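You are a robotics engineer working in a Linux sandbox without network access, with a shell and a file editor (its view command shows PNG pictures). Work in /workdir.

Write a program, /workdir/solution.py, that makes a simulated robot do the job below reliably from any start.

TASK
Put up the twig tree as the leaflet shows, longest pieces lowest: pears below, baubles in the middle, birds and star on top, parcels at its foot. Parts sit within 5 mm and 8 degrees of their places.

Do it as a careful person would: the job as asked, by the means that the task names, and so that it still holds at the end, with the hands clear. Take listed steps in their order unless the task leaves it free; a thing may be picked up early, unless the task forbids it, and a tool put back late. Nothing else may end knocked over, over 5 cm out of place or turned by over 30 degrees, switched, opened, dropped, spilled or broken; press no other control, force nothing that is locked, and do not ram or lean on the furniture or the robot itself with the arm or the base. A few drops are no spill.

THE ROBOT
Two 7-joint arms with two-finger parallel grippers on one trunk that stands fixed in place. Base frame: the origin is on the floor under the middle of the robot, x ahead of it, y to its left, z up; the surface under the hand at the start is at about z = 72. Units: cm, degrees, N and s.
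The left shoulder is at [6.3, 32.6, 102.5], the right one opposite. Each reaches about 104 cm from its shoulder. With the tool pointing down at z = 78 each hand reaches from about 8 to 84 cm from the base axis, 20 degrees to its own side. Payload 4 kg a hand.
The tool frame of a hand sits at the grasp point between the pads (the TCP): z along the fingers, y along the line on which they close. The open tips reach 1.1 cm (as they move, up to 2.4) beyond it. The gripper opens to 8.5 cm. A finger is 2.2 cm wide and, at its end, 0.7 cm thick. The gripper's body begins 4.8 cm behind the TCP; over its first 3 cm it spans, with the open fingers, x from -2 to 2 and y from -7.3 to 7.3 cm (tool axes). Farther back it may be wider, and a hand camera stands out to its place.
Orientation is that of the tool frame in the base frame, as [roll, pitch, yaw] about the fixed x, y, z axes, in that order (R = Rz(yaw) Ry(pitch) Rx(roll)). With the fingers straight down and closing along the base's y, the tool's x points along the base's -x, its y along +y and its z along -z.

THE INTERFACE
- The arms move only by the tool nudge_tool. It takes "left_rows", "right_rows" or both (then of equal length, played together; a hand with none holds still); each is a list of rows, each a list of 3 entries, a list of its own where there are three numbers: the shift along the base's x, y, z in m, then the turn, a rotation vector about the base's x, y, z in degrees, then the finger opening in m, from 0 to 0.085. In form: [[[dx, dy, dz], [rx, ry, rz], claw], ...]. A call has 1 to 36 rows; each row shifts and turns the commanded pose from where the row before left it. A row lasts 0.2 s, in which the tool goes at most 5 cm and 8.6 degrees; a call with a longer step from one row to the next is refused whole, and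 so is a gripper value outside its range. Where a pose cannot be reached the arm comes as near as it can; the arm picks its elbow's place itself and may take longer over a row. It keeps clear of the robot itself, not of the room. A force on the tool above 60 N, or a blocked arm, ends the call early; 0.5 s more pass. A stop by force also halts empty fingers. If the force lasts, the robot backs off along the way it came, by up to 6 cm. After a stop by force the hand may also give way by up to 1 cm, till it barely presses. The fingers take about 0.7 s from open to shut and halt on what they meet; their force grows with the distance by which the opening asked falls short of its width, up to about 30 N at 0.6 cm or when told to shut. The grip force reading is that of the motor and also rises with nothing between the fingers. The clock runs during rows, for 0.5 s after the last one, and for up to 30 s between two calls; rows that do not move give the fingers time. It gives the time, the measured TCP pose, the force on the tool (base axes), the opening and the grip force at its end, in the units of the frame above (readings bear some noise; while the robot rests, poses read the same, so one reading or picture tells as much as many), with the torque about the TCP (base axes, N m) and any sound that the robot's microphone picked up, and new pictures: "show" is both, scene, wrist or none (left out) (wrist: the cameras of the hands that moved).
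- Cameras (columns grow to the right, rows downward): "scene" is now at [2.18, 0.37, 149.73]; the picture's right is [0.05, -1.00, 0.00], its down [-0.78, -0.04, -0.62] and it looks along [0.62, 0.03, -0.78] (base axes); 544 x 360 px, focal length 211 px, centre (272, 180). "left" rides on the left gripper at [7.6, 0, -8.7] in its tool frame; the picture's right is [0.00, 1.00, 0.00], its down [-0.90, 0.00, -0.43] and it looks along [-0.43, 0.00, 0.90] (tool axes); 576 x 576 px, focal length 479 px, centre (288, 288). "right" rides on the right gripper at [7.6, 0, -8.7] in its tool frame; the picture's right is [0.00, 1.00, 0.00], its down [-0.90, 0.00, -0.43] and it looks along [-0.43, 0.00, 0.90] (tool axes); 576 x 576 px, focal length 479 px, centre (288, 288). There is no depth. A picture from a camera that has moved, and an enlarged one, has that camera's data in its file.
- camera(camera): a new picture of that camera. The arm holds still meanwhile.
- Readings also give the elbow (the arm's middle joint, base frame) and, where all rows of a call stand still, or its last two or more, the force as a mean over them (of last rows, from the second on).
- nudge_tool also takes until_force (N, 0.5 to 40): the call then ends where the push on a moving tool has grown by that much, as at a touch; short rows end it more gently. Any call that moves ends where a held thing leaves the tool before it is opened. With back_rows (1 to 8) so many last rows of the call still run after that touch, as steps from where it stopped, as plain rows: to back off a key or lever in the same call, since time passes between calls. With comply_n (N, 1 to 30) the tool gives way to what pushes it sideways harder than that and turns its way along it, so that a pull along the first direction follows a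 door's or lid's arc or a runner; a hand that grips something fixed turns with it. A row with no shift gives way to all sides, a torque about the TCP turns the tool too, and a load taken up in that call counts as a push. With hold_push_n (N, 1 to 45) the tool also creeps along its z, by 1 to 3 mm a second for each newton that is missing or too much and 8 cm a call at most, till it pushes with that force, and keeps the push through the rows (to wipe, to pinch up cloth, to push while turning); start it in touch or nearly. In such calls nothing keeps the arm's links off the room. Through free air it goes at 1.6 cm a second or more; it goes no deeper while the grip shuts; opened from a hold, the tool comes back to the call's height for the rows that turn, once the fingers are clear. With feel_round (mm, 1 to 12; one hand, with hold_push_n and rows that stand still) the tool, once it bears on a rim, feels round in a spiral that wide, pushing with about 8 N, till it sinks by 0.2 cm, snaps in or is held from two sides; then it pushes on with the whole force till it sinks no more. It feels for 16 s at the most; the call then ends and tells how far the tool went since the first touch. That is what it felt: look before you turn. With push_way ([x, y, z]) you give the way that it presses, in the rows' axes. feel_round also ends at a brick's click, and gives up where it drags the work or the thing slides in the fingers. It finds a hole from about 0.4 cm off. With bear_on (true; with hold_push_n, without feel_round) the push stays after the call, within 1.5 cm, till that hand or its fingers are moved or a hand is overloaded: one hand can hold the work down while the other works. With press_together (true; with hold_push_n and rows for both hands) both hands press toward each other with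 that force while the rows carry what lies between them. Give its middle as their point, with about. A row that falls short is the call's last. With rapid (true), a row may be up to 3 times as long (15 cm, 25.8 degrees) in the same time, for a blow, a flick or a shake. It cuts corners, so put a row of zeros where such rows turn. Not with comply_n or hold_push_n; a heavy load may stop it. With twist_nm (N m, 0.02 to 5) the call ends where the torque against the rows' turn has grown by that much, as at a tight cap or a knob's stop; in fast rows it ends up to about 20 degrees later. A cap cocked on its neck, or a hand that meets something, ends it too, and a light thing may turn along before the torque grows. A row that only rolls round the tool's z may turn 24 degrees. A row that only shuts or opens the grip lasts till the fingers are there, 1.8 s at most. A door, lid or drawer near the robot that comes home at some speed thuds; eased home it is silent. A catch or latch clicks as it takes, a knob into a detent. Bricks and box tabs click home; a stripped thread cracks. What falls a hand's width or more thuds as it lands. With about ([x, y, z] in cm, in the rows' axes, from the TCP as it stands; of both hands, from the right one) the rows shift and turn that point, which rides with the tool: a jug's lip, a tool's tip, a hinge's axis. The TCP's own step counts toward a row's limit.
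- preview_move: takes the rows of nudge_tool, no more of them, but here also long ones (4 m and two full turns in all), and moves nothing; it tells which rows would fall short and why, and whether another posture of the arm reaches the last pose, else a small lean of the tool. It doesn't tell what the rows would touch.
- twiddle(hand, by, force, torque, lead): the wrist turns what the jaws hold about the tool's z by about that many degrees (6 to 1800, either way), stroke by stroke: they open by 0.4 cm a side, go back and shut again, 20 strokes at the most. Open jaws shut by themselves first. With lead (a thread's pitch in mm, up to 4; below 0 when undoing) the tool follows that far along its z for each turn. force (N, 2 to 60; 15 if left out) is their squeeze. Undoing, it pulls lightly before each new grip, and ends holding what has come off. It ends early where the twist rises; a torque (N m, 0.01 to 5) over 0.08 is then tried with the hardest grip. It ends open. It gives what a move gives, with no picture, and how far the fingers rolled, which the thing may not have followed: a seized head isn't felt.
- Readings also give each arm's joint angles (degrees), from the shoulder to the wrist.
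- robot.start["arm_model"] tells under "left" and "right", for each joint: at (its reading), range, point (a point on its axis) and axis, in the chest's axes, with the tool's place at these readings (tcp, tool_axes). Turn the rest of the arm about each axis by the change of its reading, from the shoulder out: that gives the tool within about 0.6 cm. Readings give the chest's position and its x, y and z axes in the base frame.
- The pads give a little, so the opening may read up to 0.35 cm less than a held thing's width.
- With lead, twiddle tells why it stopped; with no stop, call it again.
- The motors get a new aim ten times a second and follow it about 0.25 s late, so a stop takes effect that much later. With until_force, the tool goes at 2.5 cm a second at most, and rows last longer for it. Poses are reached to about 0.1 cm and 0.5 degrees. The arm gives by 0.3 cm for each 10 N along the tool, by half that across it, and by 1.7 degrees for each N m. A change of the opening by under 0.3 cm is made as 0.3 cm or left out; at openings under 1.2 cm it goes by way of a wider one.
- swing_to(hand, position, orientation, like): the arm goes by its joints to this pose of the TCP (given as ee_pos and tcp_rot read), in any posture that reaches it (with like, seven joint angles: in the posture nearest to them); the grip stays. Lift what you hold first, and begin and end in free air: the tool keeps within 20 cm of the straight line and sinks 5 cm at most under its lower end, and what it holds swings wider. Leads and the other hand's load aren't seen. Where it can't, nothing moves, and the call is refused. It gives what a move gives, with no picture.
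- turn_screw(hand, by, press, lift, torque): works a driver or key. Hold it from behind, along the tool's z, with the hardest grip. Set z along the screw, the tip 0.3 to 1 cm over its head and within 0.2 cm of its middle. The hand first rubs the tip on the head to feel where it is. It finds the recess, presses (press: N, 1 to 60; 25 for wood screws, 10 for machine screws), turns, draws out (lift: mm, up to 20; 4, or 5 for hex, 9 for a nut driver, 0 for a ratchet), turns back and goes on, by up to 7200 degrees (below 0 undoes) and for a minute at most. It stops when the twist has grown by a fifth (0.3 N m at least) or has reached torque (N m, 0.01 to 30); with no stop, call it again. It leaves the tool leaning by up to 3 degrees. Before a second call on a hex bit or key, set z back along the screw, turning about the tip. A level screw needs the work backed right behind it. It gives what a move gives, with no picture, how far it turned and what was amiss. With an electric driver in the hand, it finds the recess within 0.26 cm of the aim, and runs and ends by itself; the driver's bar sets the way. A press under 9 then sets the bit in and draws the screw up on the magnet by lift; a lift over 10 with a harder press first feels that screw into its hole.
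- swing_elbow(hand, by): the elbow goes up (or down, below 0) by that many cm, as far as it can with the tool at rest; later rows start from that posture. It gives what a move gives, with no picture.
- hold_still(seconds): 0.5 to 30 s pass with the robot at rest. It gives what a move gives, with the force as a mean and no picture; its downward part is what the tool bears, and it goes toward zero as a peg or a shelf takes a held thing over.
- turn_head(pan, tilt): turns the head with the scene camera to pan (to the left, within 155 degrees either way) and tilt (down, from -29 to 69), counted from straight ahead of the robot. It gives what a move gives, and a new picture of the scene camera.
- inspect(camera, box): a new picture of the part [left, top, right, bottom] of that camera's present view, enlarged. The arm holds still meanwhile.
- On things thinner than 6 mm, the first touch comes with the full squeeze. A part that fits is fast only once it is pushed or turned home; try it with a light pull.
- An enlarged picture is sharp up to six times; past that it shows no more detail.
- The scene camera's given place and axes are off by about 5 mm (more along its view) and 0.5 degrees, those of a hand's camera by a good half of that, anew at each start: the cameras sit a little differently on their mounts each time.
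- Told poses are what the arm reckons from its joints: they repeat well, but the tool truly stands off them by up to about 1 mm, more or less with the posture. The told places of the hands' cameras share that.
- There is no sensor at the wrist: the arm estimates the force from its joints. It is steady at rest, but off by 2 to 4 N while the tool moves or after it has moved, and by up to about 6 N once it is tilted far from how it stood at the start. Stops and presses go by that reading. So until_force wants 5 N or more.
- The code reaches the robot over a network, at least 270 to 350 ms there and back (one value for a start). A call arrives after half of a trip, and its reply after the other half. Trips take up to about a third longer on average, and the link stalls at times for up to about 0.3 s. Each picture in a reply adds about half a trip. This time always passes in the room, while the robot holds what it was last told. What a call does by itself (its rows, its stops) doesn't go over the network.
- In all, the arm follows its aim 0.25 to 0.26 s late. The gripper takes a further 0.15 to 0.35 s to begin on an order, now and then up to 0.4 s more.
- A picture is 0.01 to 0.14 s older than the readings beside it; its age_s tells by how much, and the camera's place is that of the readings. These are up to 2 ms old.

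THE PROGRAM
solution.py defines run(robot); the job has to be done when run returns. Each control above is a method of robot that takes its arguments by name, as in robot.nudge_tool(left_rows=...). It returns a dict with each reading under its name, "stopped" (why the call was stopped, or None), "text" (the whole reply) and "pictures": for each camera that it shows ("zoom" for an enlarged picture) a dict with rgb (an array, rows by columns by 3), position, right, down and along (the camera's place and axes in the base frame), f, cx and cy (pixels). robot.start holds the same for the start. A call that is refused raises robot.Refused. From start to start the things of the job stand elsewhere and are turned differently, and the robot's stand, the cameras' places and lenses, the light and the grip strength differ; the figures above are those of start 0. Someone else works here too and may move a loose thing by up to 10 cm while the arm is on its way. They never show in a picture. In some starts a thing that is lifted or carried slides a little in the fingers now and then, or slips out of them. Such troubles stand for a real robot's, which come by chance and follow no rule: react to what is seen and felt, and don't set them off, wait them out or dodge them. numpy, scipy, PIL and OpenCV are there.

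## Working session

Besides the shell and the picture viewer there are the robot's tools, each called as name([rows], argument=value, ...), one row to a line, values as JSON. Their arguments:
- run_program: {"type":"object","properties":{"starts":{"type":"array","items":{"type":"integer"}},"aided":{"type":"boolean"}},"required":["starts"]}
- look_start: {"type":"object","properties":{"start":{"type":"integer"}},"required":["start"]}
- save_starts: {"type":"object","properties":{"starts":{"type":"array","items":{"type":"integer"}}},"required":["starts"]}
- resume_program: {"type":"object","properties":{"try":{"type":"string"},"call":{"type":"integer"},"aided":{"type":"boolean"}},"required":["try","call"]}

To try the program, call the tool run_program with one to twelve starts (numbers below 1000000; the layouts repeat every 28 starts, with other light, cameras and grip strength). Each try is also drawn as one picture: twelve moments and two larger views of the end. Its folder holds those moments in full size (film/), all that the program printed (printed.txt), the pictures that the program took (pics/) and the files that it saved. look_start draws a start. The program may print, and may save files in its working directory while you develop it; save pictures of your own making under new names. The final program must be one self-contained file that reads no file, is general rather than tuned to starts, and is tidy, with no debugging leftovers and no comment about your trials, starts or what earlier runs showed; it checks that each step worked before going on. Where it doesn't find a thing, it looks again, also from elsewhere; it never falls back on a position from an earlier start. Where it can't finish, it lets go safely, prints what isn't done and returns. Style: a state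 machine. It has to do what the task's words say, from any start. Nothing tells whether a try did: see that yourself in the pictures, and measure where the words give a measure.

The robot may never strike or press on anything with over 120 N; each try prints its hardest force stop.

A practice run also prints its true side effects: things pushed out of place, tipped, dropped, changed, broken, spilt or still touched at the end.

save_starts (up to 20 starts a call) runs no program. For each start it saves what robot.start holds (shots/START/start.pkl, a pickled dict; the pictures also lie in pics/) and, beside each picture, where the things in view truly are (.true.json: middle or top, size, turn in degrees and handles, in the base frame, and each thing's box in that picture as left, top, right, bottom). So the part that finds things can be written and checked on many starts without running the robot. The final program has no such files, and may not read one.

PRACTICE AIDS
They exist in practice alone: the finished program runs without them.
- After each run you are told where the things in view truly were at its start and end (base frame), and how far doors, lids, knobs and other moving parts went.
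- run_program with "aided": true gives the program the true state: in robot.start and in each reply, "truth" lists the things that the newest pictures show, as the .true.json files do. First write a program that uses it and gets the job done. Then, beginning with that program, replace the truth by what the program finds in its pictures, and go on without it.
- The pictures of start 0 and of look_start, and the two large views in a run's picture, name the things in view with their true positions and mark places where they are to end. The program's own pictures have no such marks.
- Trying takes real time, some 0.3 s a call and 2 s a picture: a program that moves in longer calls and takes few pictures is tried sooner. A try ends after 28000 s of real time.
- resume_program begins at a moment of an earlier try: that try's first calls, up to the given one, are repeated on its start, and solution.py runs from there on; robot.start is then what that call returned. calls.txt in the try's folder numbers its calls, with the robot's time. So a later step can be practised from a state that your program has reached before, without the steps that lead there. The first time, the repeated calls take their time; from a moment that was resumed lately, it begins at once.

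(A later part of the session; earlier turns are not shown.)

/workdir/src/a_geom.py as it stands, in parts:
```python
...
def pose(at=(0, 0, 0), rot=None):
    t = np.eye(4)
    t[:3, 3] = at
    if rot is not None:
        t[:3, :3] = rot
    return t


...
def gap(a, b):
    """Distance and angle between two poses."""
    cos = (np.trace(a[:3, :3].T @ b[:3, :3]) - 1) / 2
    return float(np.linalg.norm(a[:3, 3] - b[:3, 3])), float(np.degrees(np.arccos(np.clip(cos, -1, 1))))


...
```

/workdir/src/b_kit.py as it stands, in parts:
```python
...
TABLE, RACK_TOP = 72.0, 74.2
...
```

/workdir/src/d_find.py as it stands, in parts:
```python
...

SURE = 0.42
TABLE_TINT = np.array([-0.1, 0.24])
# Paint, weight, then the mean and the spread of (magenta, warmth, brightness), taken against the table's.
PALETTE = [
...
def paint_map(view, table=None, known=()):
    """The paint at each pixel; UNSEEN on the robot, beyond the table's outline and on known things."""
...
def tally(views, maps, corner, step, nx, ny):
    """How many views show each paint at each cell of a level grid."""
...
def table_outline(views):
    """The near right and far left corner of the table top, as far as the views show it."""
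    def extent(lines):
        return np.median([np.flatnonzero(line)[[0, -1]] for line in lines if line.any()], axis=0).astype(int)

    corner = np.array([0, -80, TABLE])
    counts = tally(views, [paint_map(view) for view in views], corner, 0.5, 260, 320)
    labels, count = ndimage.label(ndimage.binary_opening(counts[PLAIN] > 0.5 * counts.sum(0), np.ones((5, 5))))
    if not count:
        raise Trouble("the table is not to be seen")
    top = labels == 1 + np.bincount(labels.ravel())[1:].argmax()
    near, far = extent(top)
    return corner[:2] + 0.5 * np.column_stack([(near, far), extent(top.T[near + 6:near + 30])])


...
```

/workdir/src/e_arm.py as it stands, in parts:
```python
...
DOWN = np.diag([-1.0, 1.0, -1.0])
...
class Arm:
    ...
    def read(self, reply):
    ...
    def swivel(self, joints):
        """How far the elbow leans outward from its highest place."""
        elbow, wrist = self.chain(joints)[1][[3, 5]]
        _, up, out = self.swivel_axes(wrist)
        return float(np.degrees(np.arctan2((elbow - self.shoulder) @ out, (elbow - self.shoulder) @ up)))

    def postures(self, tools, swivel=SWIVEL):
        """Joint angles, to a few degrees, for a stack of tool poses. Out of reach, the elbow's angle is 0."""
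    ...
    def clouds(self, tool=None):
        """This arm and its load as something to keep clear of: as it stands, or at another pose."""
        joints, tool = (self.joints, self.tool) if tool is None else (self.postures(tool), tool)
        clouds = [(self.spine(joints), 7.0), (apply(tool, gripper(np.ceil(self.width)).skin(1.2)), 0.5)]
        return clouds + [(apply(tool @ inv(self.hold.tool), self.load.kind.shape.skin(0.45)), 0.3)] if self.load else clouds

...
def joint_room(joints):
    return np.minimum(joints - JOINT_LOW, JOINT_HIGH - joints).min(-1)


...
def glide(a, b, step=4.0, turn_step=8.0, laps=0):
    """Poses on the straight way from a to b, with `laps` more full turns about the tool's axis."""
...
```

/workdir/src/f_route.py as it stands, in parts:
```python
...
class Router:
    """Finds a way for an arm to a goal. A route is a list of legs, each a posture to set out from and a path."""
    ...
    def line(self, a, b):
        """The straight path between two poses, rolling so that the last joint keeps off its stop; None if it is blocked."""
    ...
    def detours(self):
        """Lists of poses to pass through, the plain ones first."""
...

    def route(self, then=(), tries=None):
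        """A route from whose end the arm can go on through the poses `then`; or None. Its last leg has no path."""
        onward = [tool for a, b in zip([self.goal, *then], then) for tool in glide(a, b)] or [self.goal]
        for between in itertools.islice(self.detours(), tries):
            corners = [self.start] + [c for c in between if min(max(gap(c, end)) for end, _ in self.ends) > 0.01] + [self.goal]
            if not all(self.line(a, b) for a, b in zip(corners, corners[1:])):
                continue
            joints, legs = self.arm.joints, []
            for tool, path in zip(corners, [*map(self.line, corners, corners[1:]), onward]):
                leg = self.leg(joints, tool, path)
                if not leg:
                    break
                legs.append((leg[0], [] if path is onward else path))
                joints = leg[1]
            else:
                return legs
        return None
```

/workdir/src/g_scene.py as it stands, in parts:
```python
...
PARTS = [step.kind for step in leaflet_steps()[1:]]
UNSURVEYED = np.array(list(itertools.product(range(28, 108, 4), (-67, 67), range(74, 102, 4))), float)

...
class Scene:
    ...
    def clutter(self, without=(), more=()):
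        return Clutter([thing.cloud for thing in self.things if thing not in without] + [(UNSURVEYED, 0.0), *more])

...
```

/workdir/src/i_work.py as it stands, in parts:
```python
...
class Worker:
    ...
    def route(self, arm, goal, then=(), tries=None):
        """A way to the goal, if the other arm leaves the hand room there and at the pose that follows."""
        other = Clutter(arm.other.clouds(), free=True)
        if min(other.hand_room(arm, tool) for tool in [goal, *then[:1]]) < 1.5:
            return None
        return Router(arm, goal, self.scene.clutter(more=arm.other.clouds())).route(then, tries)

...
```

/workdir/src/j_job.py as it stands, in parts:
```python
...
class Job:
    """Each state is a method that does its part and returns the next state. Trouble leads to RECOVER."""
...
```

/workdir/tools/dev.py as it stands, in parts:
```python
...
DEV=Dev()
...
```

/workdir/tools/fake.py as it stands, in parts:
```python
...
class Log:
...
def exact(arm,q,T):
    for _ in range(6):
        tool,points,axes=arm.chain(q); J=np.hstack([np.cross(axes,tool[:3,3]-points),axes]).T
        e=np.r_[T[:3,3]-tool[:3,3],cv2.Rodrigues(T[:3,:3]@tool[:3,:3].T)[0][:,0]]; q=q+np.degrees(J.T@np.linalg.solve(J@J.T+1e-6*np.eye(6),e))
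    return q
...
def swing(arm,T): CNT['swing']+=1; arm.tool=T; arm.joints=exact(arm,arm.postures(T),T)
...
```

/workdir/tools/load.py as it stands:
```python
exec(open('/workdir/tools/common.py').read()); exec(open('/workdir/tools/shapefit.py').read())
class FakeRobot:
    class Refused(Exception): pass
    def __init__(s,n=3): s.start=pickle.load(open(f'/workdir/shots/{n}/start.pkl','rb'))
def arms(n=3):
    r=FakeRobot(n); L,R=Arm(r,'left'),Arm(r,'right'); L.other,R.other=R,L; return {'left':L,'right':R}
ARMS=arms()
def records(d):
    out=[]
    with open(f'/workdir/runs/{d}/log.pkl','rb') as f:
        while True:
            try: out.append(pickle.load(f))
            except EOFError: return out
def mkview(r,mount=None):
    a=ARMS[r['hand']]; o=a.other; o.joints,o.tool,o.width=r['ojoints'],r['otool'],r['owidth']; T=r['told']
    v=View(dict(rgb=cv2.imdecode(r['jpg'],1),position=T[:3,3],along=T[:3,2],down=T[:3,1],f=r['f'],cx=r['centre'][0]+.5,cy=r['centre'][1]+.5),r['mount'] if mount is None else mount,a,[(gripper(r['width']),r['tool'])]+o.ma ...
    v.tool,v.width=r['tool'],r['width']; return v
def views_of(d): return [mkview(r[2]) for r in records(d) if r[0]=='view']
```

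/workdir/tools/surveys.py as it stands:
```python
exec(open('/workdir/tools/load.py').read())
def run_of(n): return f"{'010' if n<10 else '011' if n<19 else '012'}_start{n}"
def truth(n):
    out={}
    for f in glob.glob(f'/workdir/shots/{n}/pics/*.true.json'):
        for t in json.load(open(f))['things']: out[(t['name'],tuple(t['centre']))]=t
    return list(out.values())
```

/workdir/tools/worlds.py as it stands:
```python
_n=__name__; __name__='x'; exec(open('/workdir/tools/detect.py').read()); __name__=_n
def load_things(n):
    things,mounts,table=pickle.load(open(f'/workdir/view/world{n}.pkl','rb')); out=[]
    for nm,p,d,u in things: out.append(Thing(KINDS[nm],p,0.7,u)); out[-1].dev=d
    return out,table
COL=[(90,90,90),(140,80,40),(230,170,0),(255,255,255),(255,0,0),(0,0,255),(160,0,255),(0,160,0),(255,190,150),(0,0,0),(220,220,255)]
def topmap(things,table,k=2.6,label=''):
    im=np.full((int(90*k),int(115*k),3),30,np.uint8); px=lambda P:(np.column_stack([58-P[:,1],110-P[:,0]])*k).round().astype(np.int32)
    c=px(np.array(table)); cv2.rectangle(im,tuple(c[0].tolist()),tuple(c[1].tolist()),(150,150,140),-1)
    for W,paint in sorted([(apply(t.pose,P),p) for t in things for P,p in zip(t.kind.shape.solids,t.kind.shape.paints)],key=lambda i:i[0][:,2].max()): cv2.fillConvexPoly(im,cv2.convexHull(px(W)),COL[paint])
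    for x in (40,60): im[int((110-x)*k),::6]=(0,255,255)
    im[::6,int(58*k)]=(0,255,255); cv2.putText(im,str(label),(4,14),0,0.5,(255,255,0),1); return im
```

```bash
cd /workdir; cat tools/fake.py; cat tools/all.sh; cat tools/lg.sh; cat tools/build.py; cat exp/worlds.py 2>/dev/null | head -40; ls exp tools
```

```text
"""Kinematic dry run of the whole job with perfect sight."""
_m=__name__; __name__='x'; exec(open('/workdir/tools/worlds.py').read()); __name__=_m
def show(T): return np.r_[T[:3,3],turn_vector(T[:3,:3])]
class Log:
    def __init__(s): s.lines=[]
    def log(s,*a): s.lines.append(' '.join(map(str,a)))
    def view(s,v): pass
class V: n=0
def exact(arm,q,T):
    for _ in range(6):
        tool,points,axes=arm.chain(q); J=np.hstack([np.cross(axes,tool[:3,3]-points),axes]).T
        e=np.r_[T[:3,3]-tool[:3,3],cv2.Rodrigues(T[:3,:3]@tool[:3,:3].T)[0][:,0]]; q=q+np.degrees(J.T@np.linalg.solve(J@J.T+1e-6*np.eye(6),e))
    return q
CNT=collections.Counter()
def play(arm,path,start=None,**o):
    CNT['calls']+=1; CNT['rows']+=len(path)
    for T in path:
        arm.joints=exact(arm,arm.joints,T); arm.tool=T
        if joint_room(arm.joints)<-3: DEV.log('!! LIMIT',arm.name,arm.joints.round(0)); CNT['limit']+=1; arm.joints=exact(arm,arm.postures(T),T)
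    arm.width=arm.opening or (arm.hold.width if arm.load else getattr(arm,'expect',0))
def swing(arm,T): CNT['swing']+=1; arm.tool=T; arm.joints=exact(arm,arm.postures(T),T)
def set_elbow(arm,q): CNT['elbow']+=1; arm.joints=q
def picture(arm,*a): CNT['pics']+=1; v=V(); v.pose=arm.tool@CAMERA; return v
Arm.play,Arm.swing,Arm.set_elbow,Arm.picture=play,swing,set_elbow,picture
_close=Worker.close_on
def close_on(s,arm,thing,hold): arm.expect=hold.width; _close(arm,thing,hold)
Worker.close_on=close_on
Worker.confirm=lambda s,*a:True
Worker.measure=lambda s,arm,*a:True
Worker.inspect_tree=lambda s:CNT.update(insp=len(s.views_around(np.r_[s.scene.base.pose[:2,3],86],30,(35,45,25,55))))
def locate(bodies,*a):
    for b in bodies: b.hits={0:np.ones(99)}
Worker.sits_right=lambda s,part,step,v:(setattr(part,'pose',step.place),True)[1]
Worker.take_stock=lambda s,*a:None
_watch=Worker.watch
def watch(s,arm,step):
    r=_watch(s,arm,step); CNT['blind']+=not r
    if not r: DEV.log('!! BLIND',step.kind.name)
    return r
Worker.watch=watch
def dry(n):
    global DEV; DEV=Log(); CNT.clear(); job=Job(FakeRobot()); t0=time.time()
    def cal():
        for a in job.arms: a.swing(a.home)
        th,job.scene.table=load_things(n); job.scene.add(th); job.surveys=2
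        for k in job.worker.missing([LEAFLET]): job.scene.add([Thing(k,pose((80,0,72)))])
        for k in job.worker.missing(PARTS): job.scene.add([Thing(k,pose((40,40,73.8)))])
        return []
    job.worker.calibrate=cal; b0=[t for t in load_things(n)[0] if t.kind is BASE][0].pose[:2,3]
    import io,contextlib; o=io.StringIO(); global MOST_TROUBLES; MOST_TROUBLES=6
    with contextlib.redirect_stdout(o): job.run()
    open(f'/tmp/dry{n}.txt','w').write('\n'.join(DEV.lines))
    c=lambda w:sum(l.startswith('== '+w) for l in DEV.lines)
    print(n,f'{time.time()-t0:.0f}s',b0.round(0),job.scene.base.pose[:2,3].round(0),'put',c('PUT'),'ho',c('HAND'),*[f'{k}{v}' for k,v in CNT.items() if v and k not in('calls','pics')],o.getvalue().strip()[:50],*sorted({l[3:60] for l in DEV.lines if l.startswith('!!') and 'LIMIT' not in l}),sep=' ',flush=True)
if __name__=='__main__':
    for n in map(int,sys.argv[1:]): dry(n)
(python3 $1 $(seq 0 2 27) > /tmp/a.txt 2>&1 & python3 $1 $(seq 1 2 27) > /tmp/b.txt 2>&1; wait); cat /tmp/a.txt /tmp/b.txt | sort -n | cut -c1-${2:-220}
# lg.sh run from to : compact log between call numbers
awk -v a=$2 -v b=$3 '{n=substr($1,2)+0; if(n>=a&&n<=b) print}' runs/$1/out.txt | grep -v -E "${4:-drive|stopped:}" | sed -E 's/ [0-9]+s r[0-9]+ c[0-9]+\]/]/; s/array\(//g; s/\)+//g; s/\(//g; s/ +/ /g; s/np.float64//g; s/; the commanded.*(\[[^[]*\] \[[^[]*\])$/ \1/; s/the force on the tool changed by as much as was asked/FORCE/; s/\[ /[/g; s/ ,/,/g' | cut -c1-230
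"""python3 tools/build.py [final] [extra files...] -> solution.py"""
import sys,glob,re
args=sys.argv[1:]; final='final' in args; args=[a for a in args if a!='final']
text=''.join(open(f).read().rstrip('\n')+'\n\n\n' for f in sorted(glob.glob('/workdir/src/[a-z]_*.py')))
if final: text=''.join(l for l in text.splitlines(True) if not l.rstrip().endswith('#D'))
else: text+=open('/workdir/tools/dev.py').read()+'\n'+''.join(open(a).read()+'\n' for a in args)
text=text.rstrip('\n')+'\n'
compile(text,'solution.py','exec'); open('/workdir/solution.py','w').write(text); print(len(text.splitlines()),'lines')
exp:
e1.py
e2.py
e3.py
e4.py
e5.py
e6.py
h.py
hard.py
lib0.py
m.py
noway.py
rests.py
settle.py
t1.py
v1.py
v2.py
v3.py
v4.py
v5.py

tools:
all.sh
build.py
common.py
detect.py
dev.py
dls.py
fake.py
fitbase.py
fitbase2.py
fitbr.py
fitbr2.py
fitfing.py
fitrest.py
fitstar.py
gripgrid.py
lg.sh
load.py
mont.py
plantest.py
shapefit.py
showlog.py
stats.py
surveys.py
train.py
tri1.py
worlds.py
```

```bash
cd /workdir; cat tools/worlds.py; cat > exp/t2.py <<'E'
__name__='x'; exec(open('/workdir/tools/fake.py').read()); DEV=Log()
job=Job(FakeRobot()); w=job.worker
for arm in job.arms:
    for a in job.arms: a.swing(a.home)
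    for x,y in ((36,46),(36,28),(36,10),(48,10),(48,46)):
        s=pose((x,y*arm.side,100),DOWN); r=Router(arm,s,w.scene.clutter(more=arm.other.clouds()))
        p=r.line(arm.tool,s) or r.line(r.start,s)
        print(arm.name,x,y,p and len(p),arm.postures(s).round(0),bool(r.route(tries=12)),bool(r.route()))
        if p:
            for sw in (35,55,80):
                q=exact(arm,arm.postures(arm.tool,sw),arm.tool); qs=[]
                for T in p: q=exact(arm,q,T); qs.append(q)
                print('   ',sw,[round(arm.swivel(q)) for q in qs[::6]],round(float(min(joint_room(q) for q in qs))))
E
python3 exp/t2.py
```

```text
_n=__name__; __name__='x'; exec(open('/workdir/tools/detect.py').read()); __name__=_n
def load_things(n):
    things,mounts,table=pickle.load(open(f'/workdir/view/world{n}.pkl','rb')); out=[]
    for nm,p,d,u in things: out.append(Thing(KINDS[nm],p,0.7,u)); out[-1].dev=d
    return out,table
COL=[(90,90,90),(140,80,40),(230,170,0),(255,255,255),(255,0,0),(0,0,255),(160,0,255),(0,160,0),(255,190,150),(0,0,0),(220,220,255)]
def topmap(things,table,k=2.6,label=''):
    im=np.full((int(90*k),int(115*k),3),30,np.uint8); px=lambda P:(np.column_stack([58-P[:,1],110-P[:,0]])*k).round().astype(np.int32)
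    c=px(np.array(table)); cv2.rectangle(im,tuple(c[0].tolist()),tuple(c[1].tolist()),(150,150,140),-1)
    for W,paint in sorted([(apply(t.pose,P),p) for t in things for P,p in zip(t.kind.shape.solids,t.kind.shape.paints)],key=lambda i:i[0][:,2].max()): cv2.fillConvexPoly(im,cv2.convexHull(px(W)),COL[paint])
    for x in (40,60): im[int((110-x)*k),::6]=(0,255,255)
    im[::6,int(58*k)]=(0,255,255); cv2.putText(im,str(label),(4,14),0,0.5,(255,255,0),1); return im
left 36 46 34 [ -86.   39. -103.  110.   38.   82.  153.] False True
    35 [39, 53, 68, 82, 96, 110] -11
    55 [58, 72, 86, 99, 112, 126] -23
    80 [82, 95, 107, 119, 132, 147] -37
left 36 28 34 [ -56.   39. -106.  113.   37.   82.  119.] False True
    35 [38, 50, 63, 75, 87, 99] 0
    55 [57, 69, 81, 92, 103, 114] -12
    80 [82, 92, 102, 112, 123, 135] -27
left 36 10 34 [-16.  41. -94. 101.  41.  84.  96.] True True
    35 [38, 47, 56, 66, 75, 86] 7
    55 [57, 66, 75, 82, 91, 100] -4
    80 [81, 89, 96, 102, 110, 120] -19
left 48 10 34 [-10.  46. -80.  82.  45.  88. 113.] True True
    35 [38, 47, 58, 68, 78, 88] 4
    55 [57, 66, 74, 83, 91, 99] -3
    80 [81, 88, 94, 101, 108, 114] -13
left 48 46 34 [-63.  43. -86.  91.  43.  86. 155.] False True
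    35 [39, 53, 67, 79, 90, 100] -4
    55 [58, 71, 83, 94, 104, 112] -13
    80 [82, 93, 103, 112, 120, 127] -24
right 36 46 34 [ -85.   39. -103.  110.   38.   82.  153.] False True
    35 [38, 53, 68, 82, 96, 110] -11
    55 [58, 72, 86, 99, 112, 126] -23
    80 [82, 95, 107, 119, 132, 147] -37
right 36 28 34 [ -56.   39. -106.  113.   37.   82.  119.] False True
    35 [38, 50, 63, 75, 87, 99] 0
    55 [57, 69, 81, 92, 103, 115] -12
    80 [82, 92, 102, 112, 123, 135] -27
right 36 10 34 [-16.  41. -93. 101.  41.  84.  96.] True True
    35 [37, 47, 56, 66, 75, 86] 7
    55 [57, 66, 75, 83, 91, 100] -4
    80 [81, 89, 96, 102, 110, 120] -19
right 48 10 34 [-10.  46. -80.  82.  45.  88. 113.] True True
    35 [38, 47, 58, 68, 78, 88] 4
    55 [57, 66, 74, 83, 91, 99] -3
    80 [81, 88, 95, 101, 108, 114] -13
right 48 46 34 [-62.  44. -85.  91.  43.  86. 155.] False True
    35 [39, 53, 67, 79, 90, 100] -4
    55 [58, 71, 83, 94, 104, 112] -13
    80 [82, 93, 103, 112, 120, 127] -24
```

```bash
cd /workdir; cat tools/detect.py | head -40; ls runs | tr '\n' ' '; du -sh runs; df -h /workdir | tail -1
```

```text
exec(open('/workdir/tools/surveys.py').read())
KINDS={k.name:k for k in PARTS+[BASE,LEAFLET]+RACKS}
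def detect(n,verbose=True):
    V=views_of(run_of(n)); A=list(ARMS.values()); F=[V[0],V[13]]; S=V[1:13]+V[14:]; ts=[time.time()]
    for a,v in zip(A,F): a.mount=mount_by_fingers(v)
    for v in S: v.pose=v.told@v.hand.mount
    ts.append(time.time())
    table=table_outline(S); DEV.table=table
    lo,hi=table; vol=None
    big=search(S,(*lo,73),(*hi,77.5),table,[BASE]+RACKS,[])
    refine_mounts(A,F,S,big)
    big+=find(Volume(S,(*lo,73),(*hi,80),table,big),[LEAFLET])
    parts=search(S,(*lo,72.15),(*hi,82),table,PARTS,big); ts.append(time.time())
    DEV.ts=ts[-1]-ts[0]
    return V,S,vol,big,parts
def report(n,big,parts):
    T=truth(n); errs=[]; bad=[]
    for t in T:
        c=[p for p in big+parts if t['name'].split()[-1] in p.kind.name and (t['name'].split()[0] in p.kind.name or t['name'].split()[0] in('tree','tiny'))]
        if not c: continue
        p=min(c,key=lambda p:np.linalg.norm(p.centre-t['centre'])); P=p.kind.shape.firm_points; ce=apply(p.pose,(P.min(0)+P.max(0))/2)
        if 'parcel' in t['name']: ce=apply(p.pose,(0,0,1.2))
        e=np.linalg.norm(ce-t['centre']); tilt=angle(p.pose[:3,2],EZ); dy=wrap((yaw_of(p.pose)-t['yaw'])*(p.kind.folds))/(p.kind.folds or 1)
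        errs.append(e)
        if e>0.6 or abs(tilt-t['tilt'])>6 or abs(dy)>6: bad.append(f"{t['name']} e{e:.1f} t{tilt:.0f}/{t['tilt']} y{dy:.0f}")
    miss=[BASE,LEAFLET]+RACKS+PARTS
    for p in big+parts: miss.remove(p.kind)
    print(n,f'{DEV.ts:.0f}s e{np.median(errs):.2f}','MISS'*bool(miss),*[k.name for k in miss],'|',*bad[:4],'|',*[f'{p.kind.name} {p.dev[0]:.2f}/{p.dev[1]:.2f}' for p in big+parts if p.merit<0.48 and p.kind is not LEAFLET or p.merit<0.3],flush=True)
if __name__=='__main__':
    for n in map(int,sys.argv[1:]):
        V,S,vol,big,parts=detect(n); report(n,big,parts)
        pickle.dump(([(t.kind.name,t.pose,t.dev,t.upright) for t in big+parts],[a.mount for a in ARMS.values()],DEV.table),open(f'/workdir/view/world{n}.pkl','wb'))
003_start1 004_start0 005_start0 006_start0 006_start12 006_start2 006_start24 007_start0 008_start0 009_start0 009_start3 010_start0 010_start1 010_start2 010_start3 010_start4 010_start5 010_start6 010_start7 010_start8 010_start9 011_start10 011_start11 011_start12 011_start13 011_start14 011_start15 011_start16 011_start17 011_start18 012_start19 012_start20 012_start21 012_start22 012_start23 012_start24 012_start25 012_start26 012_start27 013_start1 013_start21 013_start24 013_start3 014_start1 015_start1 015_start10 015_start14 015_start24 2.1G	runs
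/dev/vda        252G  3.6G   78G   5% /
```

```bash
cd /workdir; cat tools/surveys.py; python3 - <<'E'
import re
p='/workdir/src/d_find.py'; s=open(p).read()
s=s.replace("extent(top.T[near + 6:near + 30])","extent(top.T[near:far])"); open(p,'w').write(s)
p='/workdir/src/f_route.py'; s=open(p).read()
old=s[s.index("    def route(self, then=(), tries=None):"):]
new='''    def legs(self, joints, tool, path):
        """The legs along a path, and the posture at its end; or None. A long path may be taken in halves."""
        leg = self.leg(joints, tool, path)
        if leg:
            return [(leg[0], path)], leg[1]
        half = len(path) // 2
        first = half > 6 and self.legs(joints, tool, path[:half])
        second = first and self.legs(first[1], path[half - 1], path[half:])
        return (first[0] + second[0], second[1]) if second else None

    def route(self, then=(), tries=None):
        """A route from whose end the arm can go on through the poses `then`; or None. Its last leg has no path."""
        onward = [tool for a, b in zip([self.goal, *then], then) for tool in glide(a, b)] or [self.goal]
        for between in itertools.islice(self.detours(), tries):
            corners = [self.start] + [c for c in between if min(max(gap(c, end)) for end, _ in self.ends) > 0.01] + [self.goal]
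            if not all(self.line(a, b) for a, b in zip(corners, corners[1:])):
                continue
            joints, route = self.arm.joints, []
            for a, b in zip(corners, corners[1:]):
                found = self.legs(joints, a, self.line(a, b))
                if not found:
                    break
                route, joints = route + found[0], found[1]
            last = found and self.leg(joints, self.goal, onward)
            if last:
                return route + [(last[0], [])]
        return None
'''
s=s.replace(old,new); open(p,'w').write(s)
E
python3 exp/t2.py | grep -v "^  "; cat > exp/t3.py <<'E'
exec(open('/workdir/tools/surveys.py').read())
for n in range(28):
    V=views_of(run_of(n)); S=V[1:13]+V[14:]
    print(n,table_outline(S).ravel(),np.ravel(pickle.load(open(f'/workdir/view/world{n}.pkl','rb'))[2]))
E
python3 exp/t3.py
```

```text
exec(open('/workdir/tools/load.py').read())
def run_of(n): return f"{'010' if n<10 else '011' if n<19 else '012'}_start{n}"
def truth(n):
    out={}
    for f in glob.glob(f'/workdir/shots/{n}/pics/*.true.json'):
        for t in json.load(open(f))['things']: out[(t['name'],tuple(t['centre']))]=t
    return list(out.values())
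left 36 46 34 [ -86.   39. -103.  110.   38.   82.  153.] True True
left 36 28 34 [ -56.   39. -106.  113.   37.   82.  119.] True True
left 36 10 34 [-16.  41. -94. 101.  41.  84.  96.] True True
left 48 10 34 [-10.  46. -80.  82.  45.  88. 113.] True True
left 48 46 34 [-63.  43. -86.  91.  43.  86. 155.] True True
right 36 46 34 [ -85.   39. -103.  110.   38.   82.  153.] True True
right 36 28 34 [ -56.   39. -106.  113.   37.   82.  119.] True True
right 36 10 34 [-16.  41. -93. 101.  41.  84.  96.] True True
right 48 10 34 [-10.  46. -80.  82.  45.  88. 113.] True True
right 48 46 34 [-62.  44. -85.  91.  43.  86. 155.] True True
0 [ 25.5 -49.5 105.   71.5] [ 25.5 -49.5 104.5  67. ]
1 [ 25.  -54.5  99.5  71.5] [ 25.  -54.5 100.   67.5]
2 [ 25.  -59.5  99.5  71. ] [ 25.  -59.5  99.   66.5]
3 [ 25.5 -70.  104.   70. ] [ 25.5 -67.  104.5  67.5]
4 [ 25.5 -60.  104.   71. ] [ 25.5 -59.5 104.5  67. ]
5 [ 25.5 -59.5 103.5  70.5] [ 25.5 -59.5 104.5  67.5]
6 [ 25.  -59.5 100.   71. ] [ 25.  -59.5 100.   66.5]
7 [ 30.5 -64.5 110.5  70.5] [ 30.5 -64.5 110.   68. ]
8 [ 25.  -64.   99.   70.5] [ 25.  -64.5  99.5  67.5]
9 [ 25.  -59.5 100.   71. ] [ 25.  -59.5  99.5  67. ]
10 [ 25.  -49.5  99.   71. ] [ 25.  -49.5  99.5  66.5]
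11 [ 25.5 -54.5 105.   71. ] [ 25.5 -54.5 105.   67.5]
12 [ 25.  -54.5 100.   71. ] [ 25.  -54.5  99.5  66.5]
13 [ 25.  -64.5 100.   70.5] [ 25.  -64.5  99.5  67.5]
14 [ 25.5 -54.5 104.5  71.5] [ 25.5 -54.5 104.5  67. ]
15 [ 25.  -55.   99.5  71. ] [ 25.  -54.5 100.   66.5]
16 [ 25.5 -50.  104.   71.5] [ 25.5 -49.5 104.   67. ]
17 [ 25.  -54.5  99.   71. ] [ 25.5 -54.5 100.   67. ]
18 [ 25.5 -70.  104.5  70.5] [ 25.5 -67.  105.   67. ]
19 [ 26.  -59.  104.5  71. ] [ 25.5 -59.5 104.5  67. ]
20 [ 26.  -64.5 104.5  70.5] [ 25.5 -64.5 104.5  67.5]
21 [ 25.  -64.5  99.5  70. ] [ 25.  -64.5 100.   67. ]
22 [ 25.  -49.5  99.5  71. ] [ 24.5 -49.5  99.5  67.5]
23 [ 25.  -59.5 100.   70.5] [ 25.  -59.5 100.   67.5]
24 [ 25.  -60.   99.5  71. ] [ 25.  -59.5  99.5  67. ]
25 [ 25. -55.  99.  71.] [ 25.  -54.5  99.5  67. ]
26 [ 25.  -64.5  99.5  70. ] [ 25.5 -64.5 100.   66.5]
27 [ 25.  -64.5  99.5  70. ] [ 25.5 -64.5  99.5  66.5]
```

```bash
cd /workdir; python3 - <<'E'
p='/workdir/src/d_find.py'; s=open(p).read()
s=s.replace("""    corner = np.array([0, -80, TABLE])
    counts = tally(views, [paint_map(view) for view in views], corner, 0.5, 260, 320)""","""    corner = np.array([0, -SPAN, TABLE])
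    counts = tally(views, [paint_map(view) for view in views], corner, 0.5, 260, 4 * SPAN)""")
s=s.replace("SURE = 0.42\n","SURE = 0.42\nSPAN = 67  # The survey covers the table so far to either side.\n"); open(p,'w').write(s)
p='/workdir/src/g_scene.py'; s=open(p).read()
s=s.replace("(-67, 67)","(-SPAN, SPAN)"); open(p,'w').write(s)
E
nohup bash tools/all.sh tools/fake.py > /tmp/all.txt 2>&1 &
cat src/b_kit.py
```

```text
# ---------------------------------------------------------------------------
# The shapes of the kit and of the gripper. A part's origin is the face it is seated on, z is up.
# ---------------------------------------------------------------------------

TABLE, RACK_TOP = 72.0, 74.2
PLAIN, BARK, GOLD, WHITE, RED, BLUE, PURPLE, GREEN, WOOD, BLACK, STEEL, UNSEEN = range(12)
RECESSES = [(-4.8, -3.0), (0.0, -5.6), (4.8, -3.0)]


def peg(half, length):
    """A square peg with a chamfered end: its solid and its marks."""
    corners = square(half, 0.25 - length)
    solid = np.vstack([square(half, 0), corners, square(half - 0.11, -length)])
    return (solid, STEEL), [(c * [1, 1, 0], c, unit(c * [1, 1, 0])) for c in corners]


def base_shape():
    solids = [(lathe([(8.2, 0), (8.2, 1.4)], 48), PLAIN), (lathe([(8.1, 1.4), (8.1, 2.0)], 48), GREEN),
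              (lathe([(2.1, 2.0), (2.4, 3.8)], 32), WHITE), (lathe([(2.6, 3.8), (2.6, 5.2)], 32), WHITE)]
    marks = rim(ring(8.1, 2.0, 48)) + rim(ring(2.6, 5.2, 32)) + rim(square(0.52, 5.2))
    for x, y in RECESSES:
        solids.append((box((x - 1.2, y - 1.2, 1.4), (x + 1.2, y + 1.2, 1.9)), BLACK))
        marks += rim(square(1.27, 2.0, x, y))
    return Shape(solids, marks, blind=(4, 5, 6))


def rack_shape(half_length, half_width):
    top = np.array([[-1, -1, 1], [1, -1, 1], [1, 1, 1], [-1, 1, 1]]) * [half_length, half_width, RACK_TOP - TABLE]
    return Shape([(np.vstack([top, top * [1, 1, 0]]), WOOD)], rim(top))


def leaflet_shape():
    """The leaflet on its stand, its printed side toward -x, with the green plates of its lowest pictures."""
    face = np.array([[0, -21, 0.2], [0, 21, 0.2], [9, 21, 26.5], [9, -21, 26.5]])
    lean = turn(EY * 18.9)
    plates = [(box((0, y - wide, up - high), (0.1, y + wide, up + high)) @ lean.T, GREEN)
              for y, up, wide, high in ((-15, 4.9, 1.9, 2.0), (-5, 2.4, 1.6, 0.5), (5, 2.0, 1.1, 0.4), (15, 2.0, 1.1, 0.4))]
    stand = np.vstack([face, face * [-1, 1, 1] + 18.2 * EX])
    return Shape([(stand, PLAIN)] + plates, rim(face, -lean @ EX), blind=range(1, 5))


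def trunk_shape(height):
    end = np.array([2.0 * EX + 0.96 * bearing(a) for a in range(-90, 91, 30)])
    top = np.vstack([end, -end]) + height * EZ
    foot, creases = peg(0.5, 1.6)
    solids = [(np.vstack([top, top - 1.8 * EZ]), BARK), (lathe([(0.92, 0), (0.92, height - 1.8)], 12), BARK), foot]
    sockets = rim(square(0.52, height)) + rim(square(0.32, height, 2.0)) + rim(square(0.32, height, -2.0))
    return Shape(solids, rim(top) + sockets + creases)


def twig_bends(length):
    return np.array([[0, 0, 0.8], [0.39 * length, 0, 1.0], [0.8 * length, 0, 1.72], [length, 0, 2.7]])


def branch_shape(length):
    bends = twig_bends(length)
    foot, creases = peg(0.3, 1.8)
    solids = [(box((-0.7, -0.65, 0), (0.7, 0.65, 1.5), 0.2), BARK), foot,
              (lathe([(0.41, 2.6), (0.71, 3.3)], 16, length), GOLD),
              (lathe([(0.25, 3.3), (0.25, 4.15), (0.09, 4.4)], 10, length), GOLD)]
    solids += [(rod(a, b, 0.35, 0.35, 10), BARK) for a, b in zip(bends, bends[1:])]
    for fork, berry in ((bends[1], bends[1] + [1.3, 1.4, 0.5]), (bends[2], bends[2] + [1.27, -1.4, 0.5])):
        solids += [(rod(fork, berry, 0.16, 0.16, 6), BARK), (ball(berry, 0.26, 24), WHITE)]
    return Shape(solids, rim(ring(0.71, 3.3, 16, length)) + creases, frail=range(7, 11))


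def star_shape():
    foot, creases = peg(0.5, 1.6)
    solids = [foot, (lathe([(0.9, 0), (0.63, 0.5)], 16), GOLD), (lathe([(0.63, 0.5), (0.59, 2), (0.32, 4.2)], 16), GOLD)]
    for ray in range(0, 360, 72):
        corners = [(0, 0, 0.6), (ray - 36, 1.0, 0.5), (ray + 36, 1.0, 0.5), (ray, 2.2, 0.15)]
        solids.append(([5.2 * EZ + r * turn(EY * a) @ EZ + s * t * EY for a, r, t in corners for s in (-1, 1)], GOLD))
    return Shape(solids, creases)


def hollow_foot(radius):
    return rim(ring(radius, 0), -EZ) + rim(ring(0.5, 0), -EZ) + rim(ring(0.3, 0.25, 12), -EZ)


def pear_shape():
    return Shape([(lathe([(0.8, 0), (1.24, 0.4), (1.39, 1.0), (1.24, 1.6), (0.69, 2.5)]), GOLD),
                  (lathe([(0.69, 2.5), (0.55, 3.0), (0.3, 3.3)], 16), GOLD),
                  (lathe([(0.1, 3.3), (0.1, 3.8)], 6), BARK)], hollow_foot(0.8))


def bauble_shape():
    profile = [(0.75, 0), (1.15, 0.45), (1.31, 1.05), (1.14, 1.65), (0.84, 2.05), (0.44, 2.27), (0.05, 2.33)]
    return Shape([(lathe(profile), BLUE)], hollow_foot(0.75))


def bird_shape():
    tail = [(x, s * half, z + t) for x, z, half in ((-0.8, 1.45, 0.45), (-2.0, 2.25, 0.45))
            for s in (-1, 1) for t in (-0.15, 0.15)]
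    return Shape([(lathe([(0.77, 0), (1.03, 0.45), (1.06, 0.9), (1.03, 1.3), (0.86, 1.7), (0.42, 2.07)]), RED),
                  (ball((0.71, 0, 2.2), 0.6), RED), (tail, RED),
                  (rod(np.array([1.2, 0, 2.2]), np.array([1.78, 0, 2.2]), 0.2, 0.02, 6), GOLD)], hollow_foot(0.77))


def parcel_shape(paint):
    bow = [(ball(corner, 0.29, 20), GOLD) for corner in square(0.29, 2.4)]
    marks = rim(square(1.18, 2.4))
    for rot in (turn(EZ * a) for a in range(0, 360, 90)):
        for y in (-0.224, 0.224):
            marks += [(rot @ (0.6, y, 2.4), rot @ (1.2, y, 2.4), EZ), (rot @ (1.2, y, 0), rot @ (1.2, y, 2.4), rot @ EX)]
    return Shape([(box((-1.2, -1.2, 0), (1.2, 1.2, 2.4), 0.04), paint)] + bow, marks)


def finger_tip(width):
    """How far the finger tips reach beyond the TCP at this opening."""
    return np.sqrt(5.66 ** 2 - (width / 2 - 0.6) ** 2) - 3.16


def finger_pair(width, corners):
    """Both fingers' copies of a solid, from (half breadth, out from the pad's face, back from the tip)."""
    return [([(e * x, s * (width / 2 + y), finger_tip(width) - z) for x, y, z in corners for e in (-1, 1)], BLACK)
            for s in (-1, 1)]


def pads(width):
    edge = [(1.1, 3.75), (1.1, 0.5), (1.03, 0.25), (0.85, 0.07), (0.6, 0)]
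    return finger_pair(width, [(x, y, z) for x, z in edge for y in (0, 0.66)])


@functools.cache
def finger_shape(width):
    """The fingers as their own camera sees them."""
    backing = [(0.69, y, z) for y, z in ((0.5, 3.75), (1.35, 3.75), (1.35, 1.13), (1.15, 0.64), (0.5, 0.64))]
    knuckle = [(1.9, y, z) for y in (-0.1, 3.2) for z in (3.3, 6.0)]
    return Shape(pads(width) + finger_pair(width, backing) + finger_pair(width, knuckle), blind=(4, 5))


@functools.cache
def gripper_shape(width):
    """The whole hand, a little ample behind the fingers."""
    backing = [(0.75, 0.6, 0.6), (0.75, 1.25, 0.6), (0.75, 1.45, 1.1), (1.45, 0.1, 3.75), (1.45, 3.3, 4.4),
               (1.45, 0.1, 5.0)]
    inward, outward, back = 0.6 - width / 2, 7.1 - width / 2, finger_tip(width) + 9.3
    links = [(2.1, 0, 3.6), (2.1, 3.4, 4.4), (2.1, inward, back), (2.1, outward, back), (2.1, outward, back - 3.3)]
    palm = [(x, s * y, z) for x in (-2.1, 2.1) for s in (-1, 1) for y, z in ((2.3, -4.6), (4.4, -8), (4.4, -10.2))]
    body = [palm, lathe([(4.2, -9.9), (4.2, -20)], 10), box((3, -1.7, -13), (10.3, 1.7, -8.72)),
            box((3, -5, -16.6), (8, 5, -13.2)), box((-5.6, -1.7, -12.3), (-2.5, 1.7, -7.6))]
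    return Shape(pads(width) + finger_pair(width, backing) + finger_pair(width, links) + [(b, BLACK) for b in body])


def gripper(width):
    return gripper_shape(round(float(np.clip(width, 0, 8.5)), 1))


# ---------------------------------------------------------------------------
# The kinds of things, how each may be held, and the steps of the leaflet.
# ---------------------------------------------------------------------------

class Hold(NamedTuple):
    """The tool's pose in a thing's frame, the `spot` of the thing that lies between the pads, its width there,
    and the opening with which the fingers come and go. By a `firm` hold a part can be seated.
    A `flush` one is on flat faces, which the pads square up."""

    tool: np.ndarray
    spot: tuple
    width: float
    gape: float
    cost: float
    firm: bool
    flush: bool

    def seen_from(self, change):
        """The same hold in another frame."""
        return self._replace(tool=change @ self.tool, spot=tuple(apply(change, self.spot)))

    def found_at(self, tool):
        """The hold once the tool is known to be here on the thing. The spot moves along to the middle of the pads."""
        middle, across = apply(tool, (0, 0, finger_tip(self.width) - 0.6)), tool[:3, 1]
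        return self._replace(tool=tool, spot=tuple(middle + (self.spot - middle) @ across * across))

    def squared(self):
        """The tool's pose as the pads enforce it: the spot midway between them, and flat faces flat on them."""
        rot = self.tool[:3, :3]
        if self.flush:
            rot = turn(swing_between(rot[:, 1], np.round(rot[:, 1]))) @ rot
        return pose(self.spot - rot @ (apply(inv(self.tool), self.spot) * [1, 0, 1]), rot)


def lifted_clear(tools, width, gape, floor):
    """These tool poses, each slid along its pads till the hand stays above a floor."""
    points = np.unique(np.vstack([gripper(width).points, gripper(gape).points]), axis=0)
    ups = tools[..., 2, :3]
    lack = floor - tools[..., 2, 3] - (ups @ points.T - 0.7 * (points[:, 2] < -0.5)).min(-1)
    slide = ups * [1, 0, 1] * (np.maximum(lack, 0) / np.maximum(1 - ups[..., 1] ** 2, 1e-3))[..., None]
    tools = tools.copy()
    tools[..., :3, 3] += (tools[..., :3, :3] @ slide[..., None])[..., 0]
    return tools


def cover(tools, spots, width):
    """How far inside the pads' outline these spots lie."""
    local = ((spots - tools[..., :3, 3])[..., None, :] @ tools[..., :3, :3])[..., 0, :]
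    beyond = np.stack([np.abs(local[..., 0]) - 0.6, local[..., 2] + 0.5 - finger_tip(width)], -1)
    return 0.5 - np.linalg.norm(np.maximum(beyond, 0), axis=-1) - np.minimum(beyond.max(-1), 0)


def pinches(spot, axes, width, depth, cost=0.0, floor=-99.0, firm=True, flush=False):
    """Holds from all round that close along one of the axes, with the tips `depth` past the spot but above the floor."""
    tools = np.array([pose(spot, frame(turn(axis * swing) @ np.cross(axis, EZ if abs(axis[2]) < 0.9 else EY), axis * flip))
                      for axis in axes for swing in range(0, 360, 15) for flip in (1, -1)])
    tools = tools @ pose((0, 0, depth - finger_tip(width)))
    return [Hold(tool, tuple(spot), width, width + play, cost + extra, firm, flush) for play, extra in ((1.4, 0), (0.7, 1.2))
            for tool in lifted_clear(tools, width, width + play, floor) if cover(tool, spot, width) > 0.15]


def about(axis, start, step):
    """Closing axes that lie `step` degrees apart round an axis."""
    return [turn(unit(axis) * roll) @ start for roll in range(0, 180, step)]


def parcel_holds():
    return pinches((0, 0, 1.7), [EY], 2.4, 0.8, floor=0.9, flush=True) + pinches((0, 0, 1.2), [EZ], 2.4, 0.6, 2.0, firm=False)


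def stem_holds(heights, width):
    """Holds on the round stem of a trunk piece or of the star, and on its peg."""
    holds = [pinches((0, 0, z), about(EZ, EX, 30), width, 0.65, 2.0, floor=0.25) for z in heights]
    return sum(holds, []) + pinches((0, 0, -1.1), [EX, EY], 1.0, 0.6, 0.8, firm=False)


def trunk_holds(height):
    return pinches((0, 0, height - 0.8), [EY], 1.92, 0.8, flush=True) + stem_holds(np.arange(0.6, height - 2.5), 1.84)


def star_holds():
    return pinches((0, 0, 4.4), [EY], 1.2, 2.0) + pinches((0, 0, 5.88), [EX], 4.18, 0.9, 1.0) + stem_holds([1.5], 1.2)


def branch_holds(length):
    bends = twig_bends(length)
    holds = pinches((0, 0, 0.85), [EY], 1.3, 0.6, floor=0.28, flush=True)
    holds += pinches((0, 0, -1.1), [EX, EY], 0.6, 0.6, 0.7, firm=False)
    for a, b, cost in zip(bends, bends[1:], (1.5, 0.5, 1.0)):
        holds += pinches((a + b) / 2, about(b - a, EY, 15), 0.7, 0.65, cost, firm=False)
    return holds + pinches((length, 0, 3.3), about(EZ, EY, 30), 1.42, 0.5, 3.0, firm=False)


def ornament_holds(height, width, skews=(0,)):
    return sum((pinches((0, 0, height), [bearing(90 + skew, lean)], width, 0.7, abs(skew) / 20 + abs(lean) / 5)
                for skew in skews for lean in (0, -10, 10)), [])


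class Kind:
    """A sort of thing. `anchor` is (point, paint, width) of a lump to find it by; `folds` is how often it
    repeats in a turn about z (0: it is round); a `flat` one always stands on the table."""

    def __init__(self, name, shape, anchor, holds=(), folds=1, flat=False):
        self.name, self.shape, self.folds, self.flat, self._holds = name, shape, folds, flat, holds
        self.anchor = (np.array(anchor[0], float),) + anchor[1:]
        self.twins = np.array([yawed(360 * k / (folds or 12)) for k in range(folds or 12)])
        probes, paints = [], []
        for points, paint in ((shape.solids[k], shape.paints[k]) for k in shape.firm if shape.paints[k] != PLAIN):
            skin = Shape([(points, paint)]).skin(0.4)
            spread = farthest(skin, int(np.clip(4 * np.linalg.norm(np.ptp(points, axis=0)), 2, 40)))
            probes += list(spread + 0.2 * unit((points.mean(0) - spread) / np.ptp(points, axis=0) ** 2))
            paints += [paint] * len(spread)
        self.probes, self.probe_paints = np.array(probes, np.float32), np.array(paints)

    def holds(self):
        """The holds in which the hand touches the thing with its pads alone."""
        return [hold for hold in self._holds
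                if gripper(hold.width + 0.2).heights(apply(inv(hold.tool), self.shape.skin(0.4))).min() > 0.02]

    def firm_holds(self):
        return [hold for hold in self.holds if hold.firm]

    def rests(self):
        """Turns in which it rests steadily on the table: on its foot, or else on the sides that let it lie lowest."""
        points, solids = self.shape.points, self.shape.solids
        if points[:, 2].min() > -0.01:
            return [np.eye(4)]
        middle = np.average([solid.mean(0) for solid in solids], 0, [ConvexHull(solid).volume for solid in solids])
        faces, downs = ConvexHull(points - middle).equations, []
        for *down, height in faces[np.argsort(-faces[:, 3])]:
            steady = (faces[:, :3] @ down * -height + faces[:, 3]).max() < 1e-3
            if steady and all(angle(down, other) > 40 for other in downs):
                downs.append(down)
        return [pose(rot=turn(swing_between(down, -EZ))) for down in downs[:4]]

    def apart(self, a, b):
        """How far two poses of this kind differ, in cm at the worst point."""
        probes = self.probes[::4]
        return min(np.linalg.norm(apply(a @ twin, probes) - apply(b, probes), axis=1).max() for twin in self.twins)

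    def like(self, place, model):
        """Of the poses that look the same as this one, that which is turned most like the model."""
        if not self.folds:
            return pose(place[:3, 3], frame(place[:3, 2], model[:3, 1]))
        return min(place @ self.twins, key=lambda twin: gap(twin, model)[1])


TRUNK_HEIGHTS = {"long": 6.4, "medium": 5.0, "short": 3.6}
BRANCH_LENGTHS = {"long": 7.9, "medium": 6.0, "short": 4.1}
BASE = Kind("base", base_shape(), ((0, 0, 4.5), WHITE, 3.5), pinches((0, 0, 4.5), about(EZ, EX, 15), 5.2, 1.2), flat=True)
RACKS = [Kind("trunk holder", rack_shape(13.5, 3), ((0, 0, 1.8), WOOD, 4), folds=2, flat=True),
         Kind("branch rack", rack_shape(11.5, 4), ((0, 0, 1.8), WOOD, 4), folds=2, flat=True)]
LEAFLET = Kind("leaflet", leaflet_shape(), ((1.6, -15, 4.6), GREEN, 2.5), flat=True)
PARCELS = [Kind(f"{name} parcel", parcel_shape(paint), ((0, 0, 1.2), paint, 2), parcel_holds(), 4)
           for name, paint in (("red", RED), ("white", WHITE), ("purple", PURPLE))]
TRUNKS = [Kind(f"{name} trunk piece", trunk_shape(height), ((0, 0, height - 0.9), BARK, 1.5), trunk_holds(height), 2)
          for name, height in TRUNK_HEIGHTS.items()]
BRANCHES = [Kind(f"{name} branch", branch_shape(length), ((length, 0, 3.3), GOLD, 0.9), branch_holds(length))
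            for name, length in BRANCH_LENGTHS.items()]
STAR = Kind("star", star_shape(), ((0, 0, 5.2), GOLD, 1.5), star_holds(), 2)
ORNAMENTS = [Kind("pear", pear_shape(), ((0, 0, 1.3), GOLD, 1.8), ornament_holds(1.0, 2.76), 0),
             Kind("bauble", bauble_shape(), ((0, 0, 1.1), BLUE, 1.8), ornament_holds(1.05, 2.6), 0),
             Kind("bird", bird_shape(), ((0, 0, 1.2), RED, 1.6), ornament_holds(1.0, 2.1, (0, -25, 25)))]


class Step:
    """A place for a part, `offset` from the part of its parent step; the joint is `depth` deep.
    Steps of the same stage may be taken in any order. `part` is the thing that sits there."""

    def __init__(self, stage, kind, parent=None, offset=None, depth=0.0):
        self.stage, self.kind, self.parent, self.offset, self.depth = stage, kind, parent, offset, depth
        self.part, self.sound = None, True

    @property
    def place(self):
        return levelled((self.parent.part.pose if self.parent.part else self.parent.place) @ self.offset)

    def takes(self, place):
        """Whether a part at this pose sits in its place."""
        off, askew = gap(self.kind.like(place, self.place), self.place)
        return off < 0.35 and askew < 6.5


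def leaflet_steps():
    """The base, the parcels, three levels of trunk and branches, the star, and then the ornaments."""
    trunk, offset = Step(1, BASE), pose((0, 0, 5.2))
    steps = [trunk] + [Step(2, kind, trunk, pose((x, y, 1.4)), 0.6) for kind, (x, y) in zip(PARCELS, RECESSES)]
    for level, (height, length) in enumerate(zip(TRUNK_HEIGHTS.values(), BRANCH_LENGTHS.values())):
        trunk, offset = Step(3 + 2 * level, TRUNKS[level], trunk, offset, 1.6), yawed(90, (0, 0, height))
        steps.append(trunk)
        for yaw in (0, 180):
            branch = Step(4 + 2 * level, BRANCHES[level], trunk, yawed(yaw) @ pose((2, 0, height)), 1.8)
            steps += [branch, Step(10 + level, ORNAMENTS[level], branch, pose((length, 0, 3.3)), 1.1)]
    steps.append(Step(9, STAR, trunk, pose((0, 0, TRUNK_HEIGHTS["short"])), 1.6))
    return sorted(steps, key=lambda step: step.stage)
```

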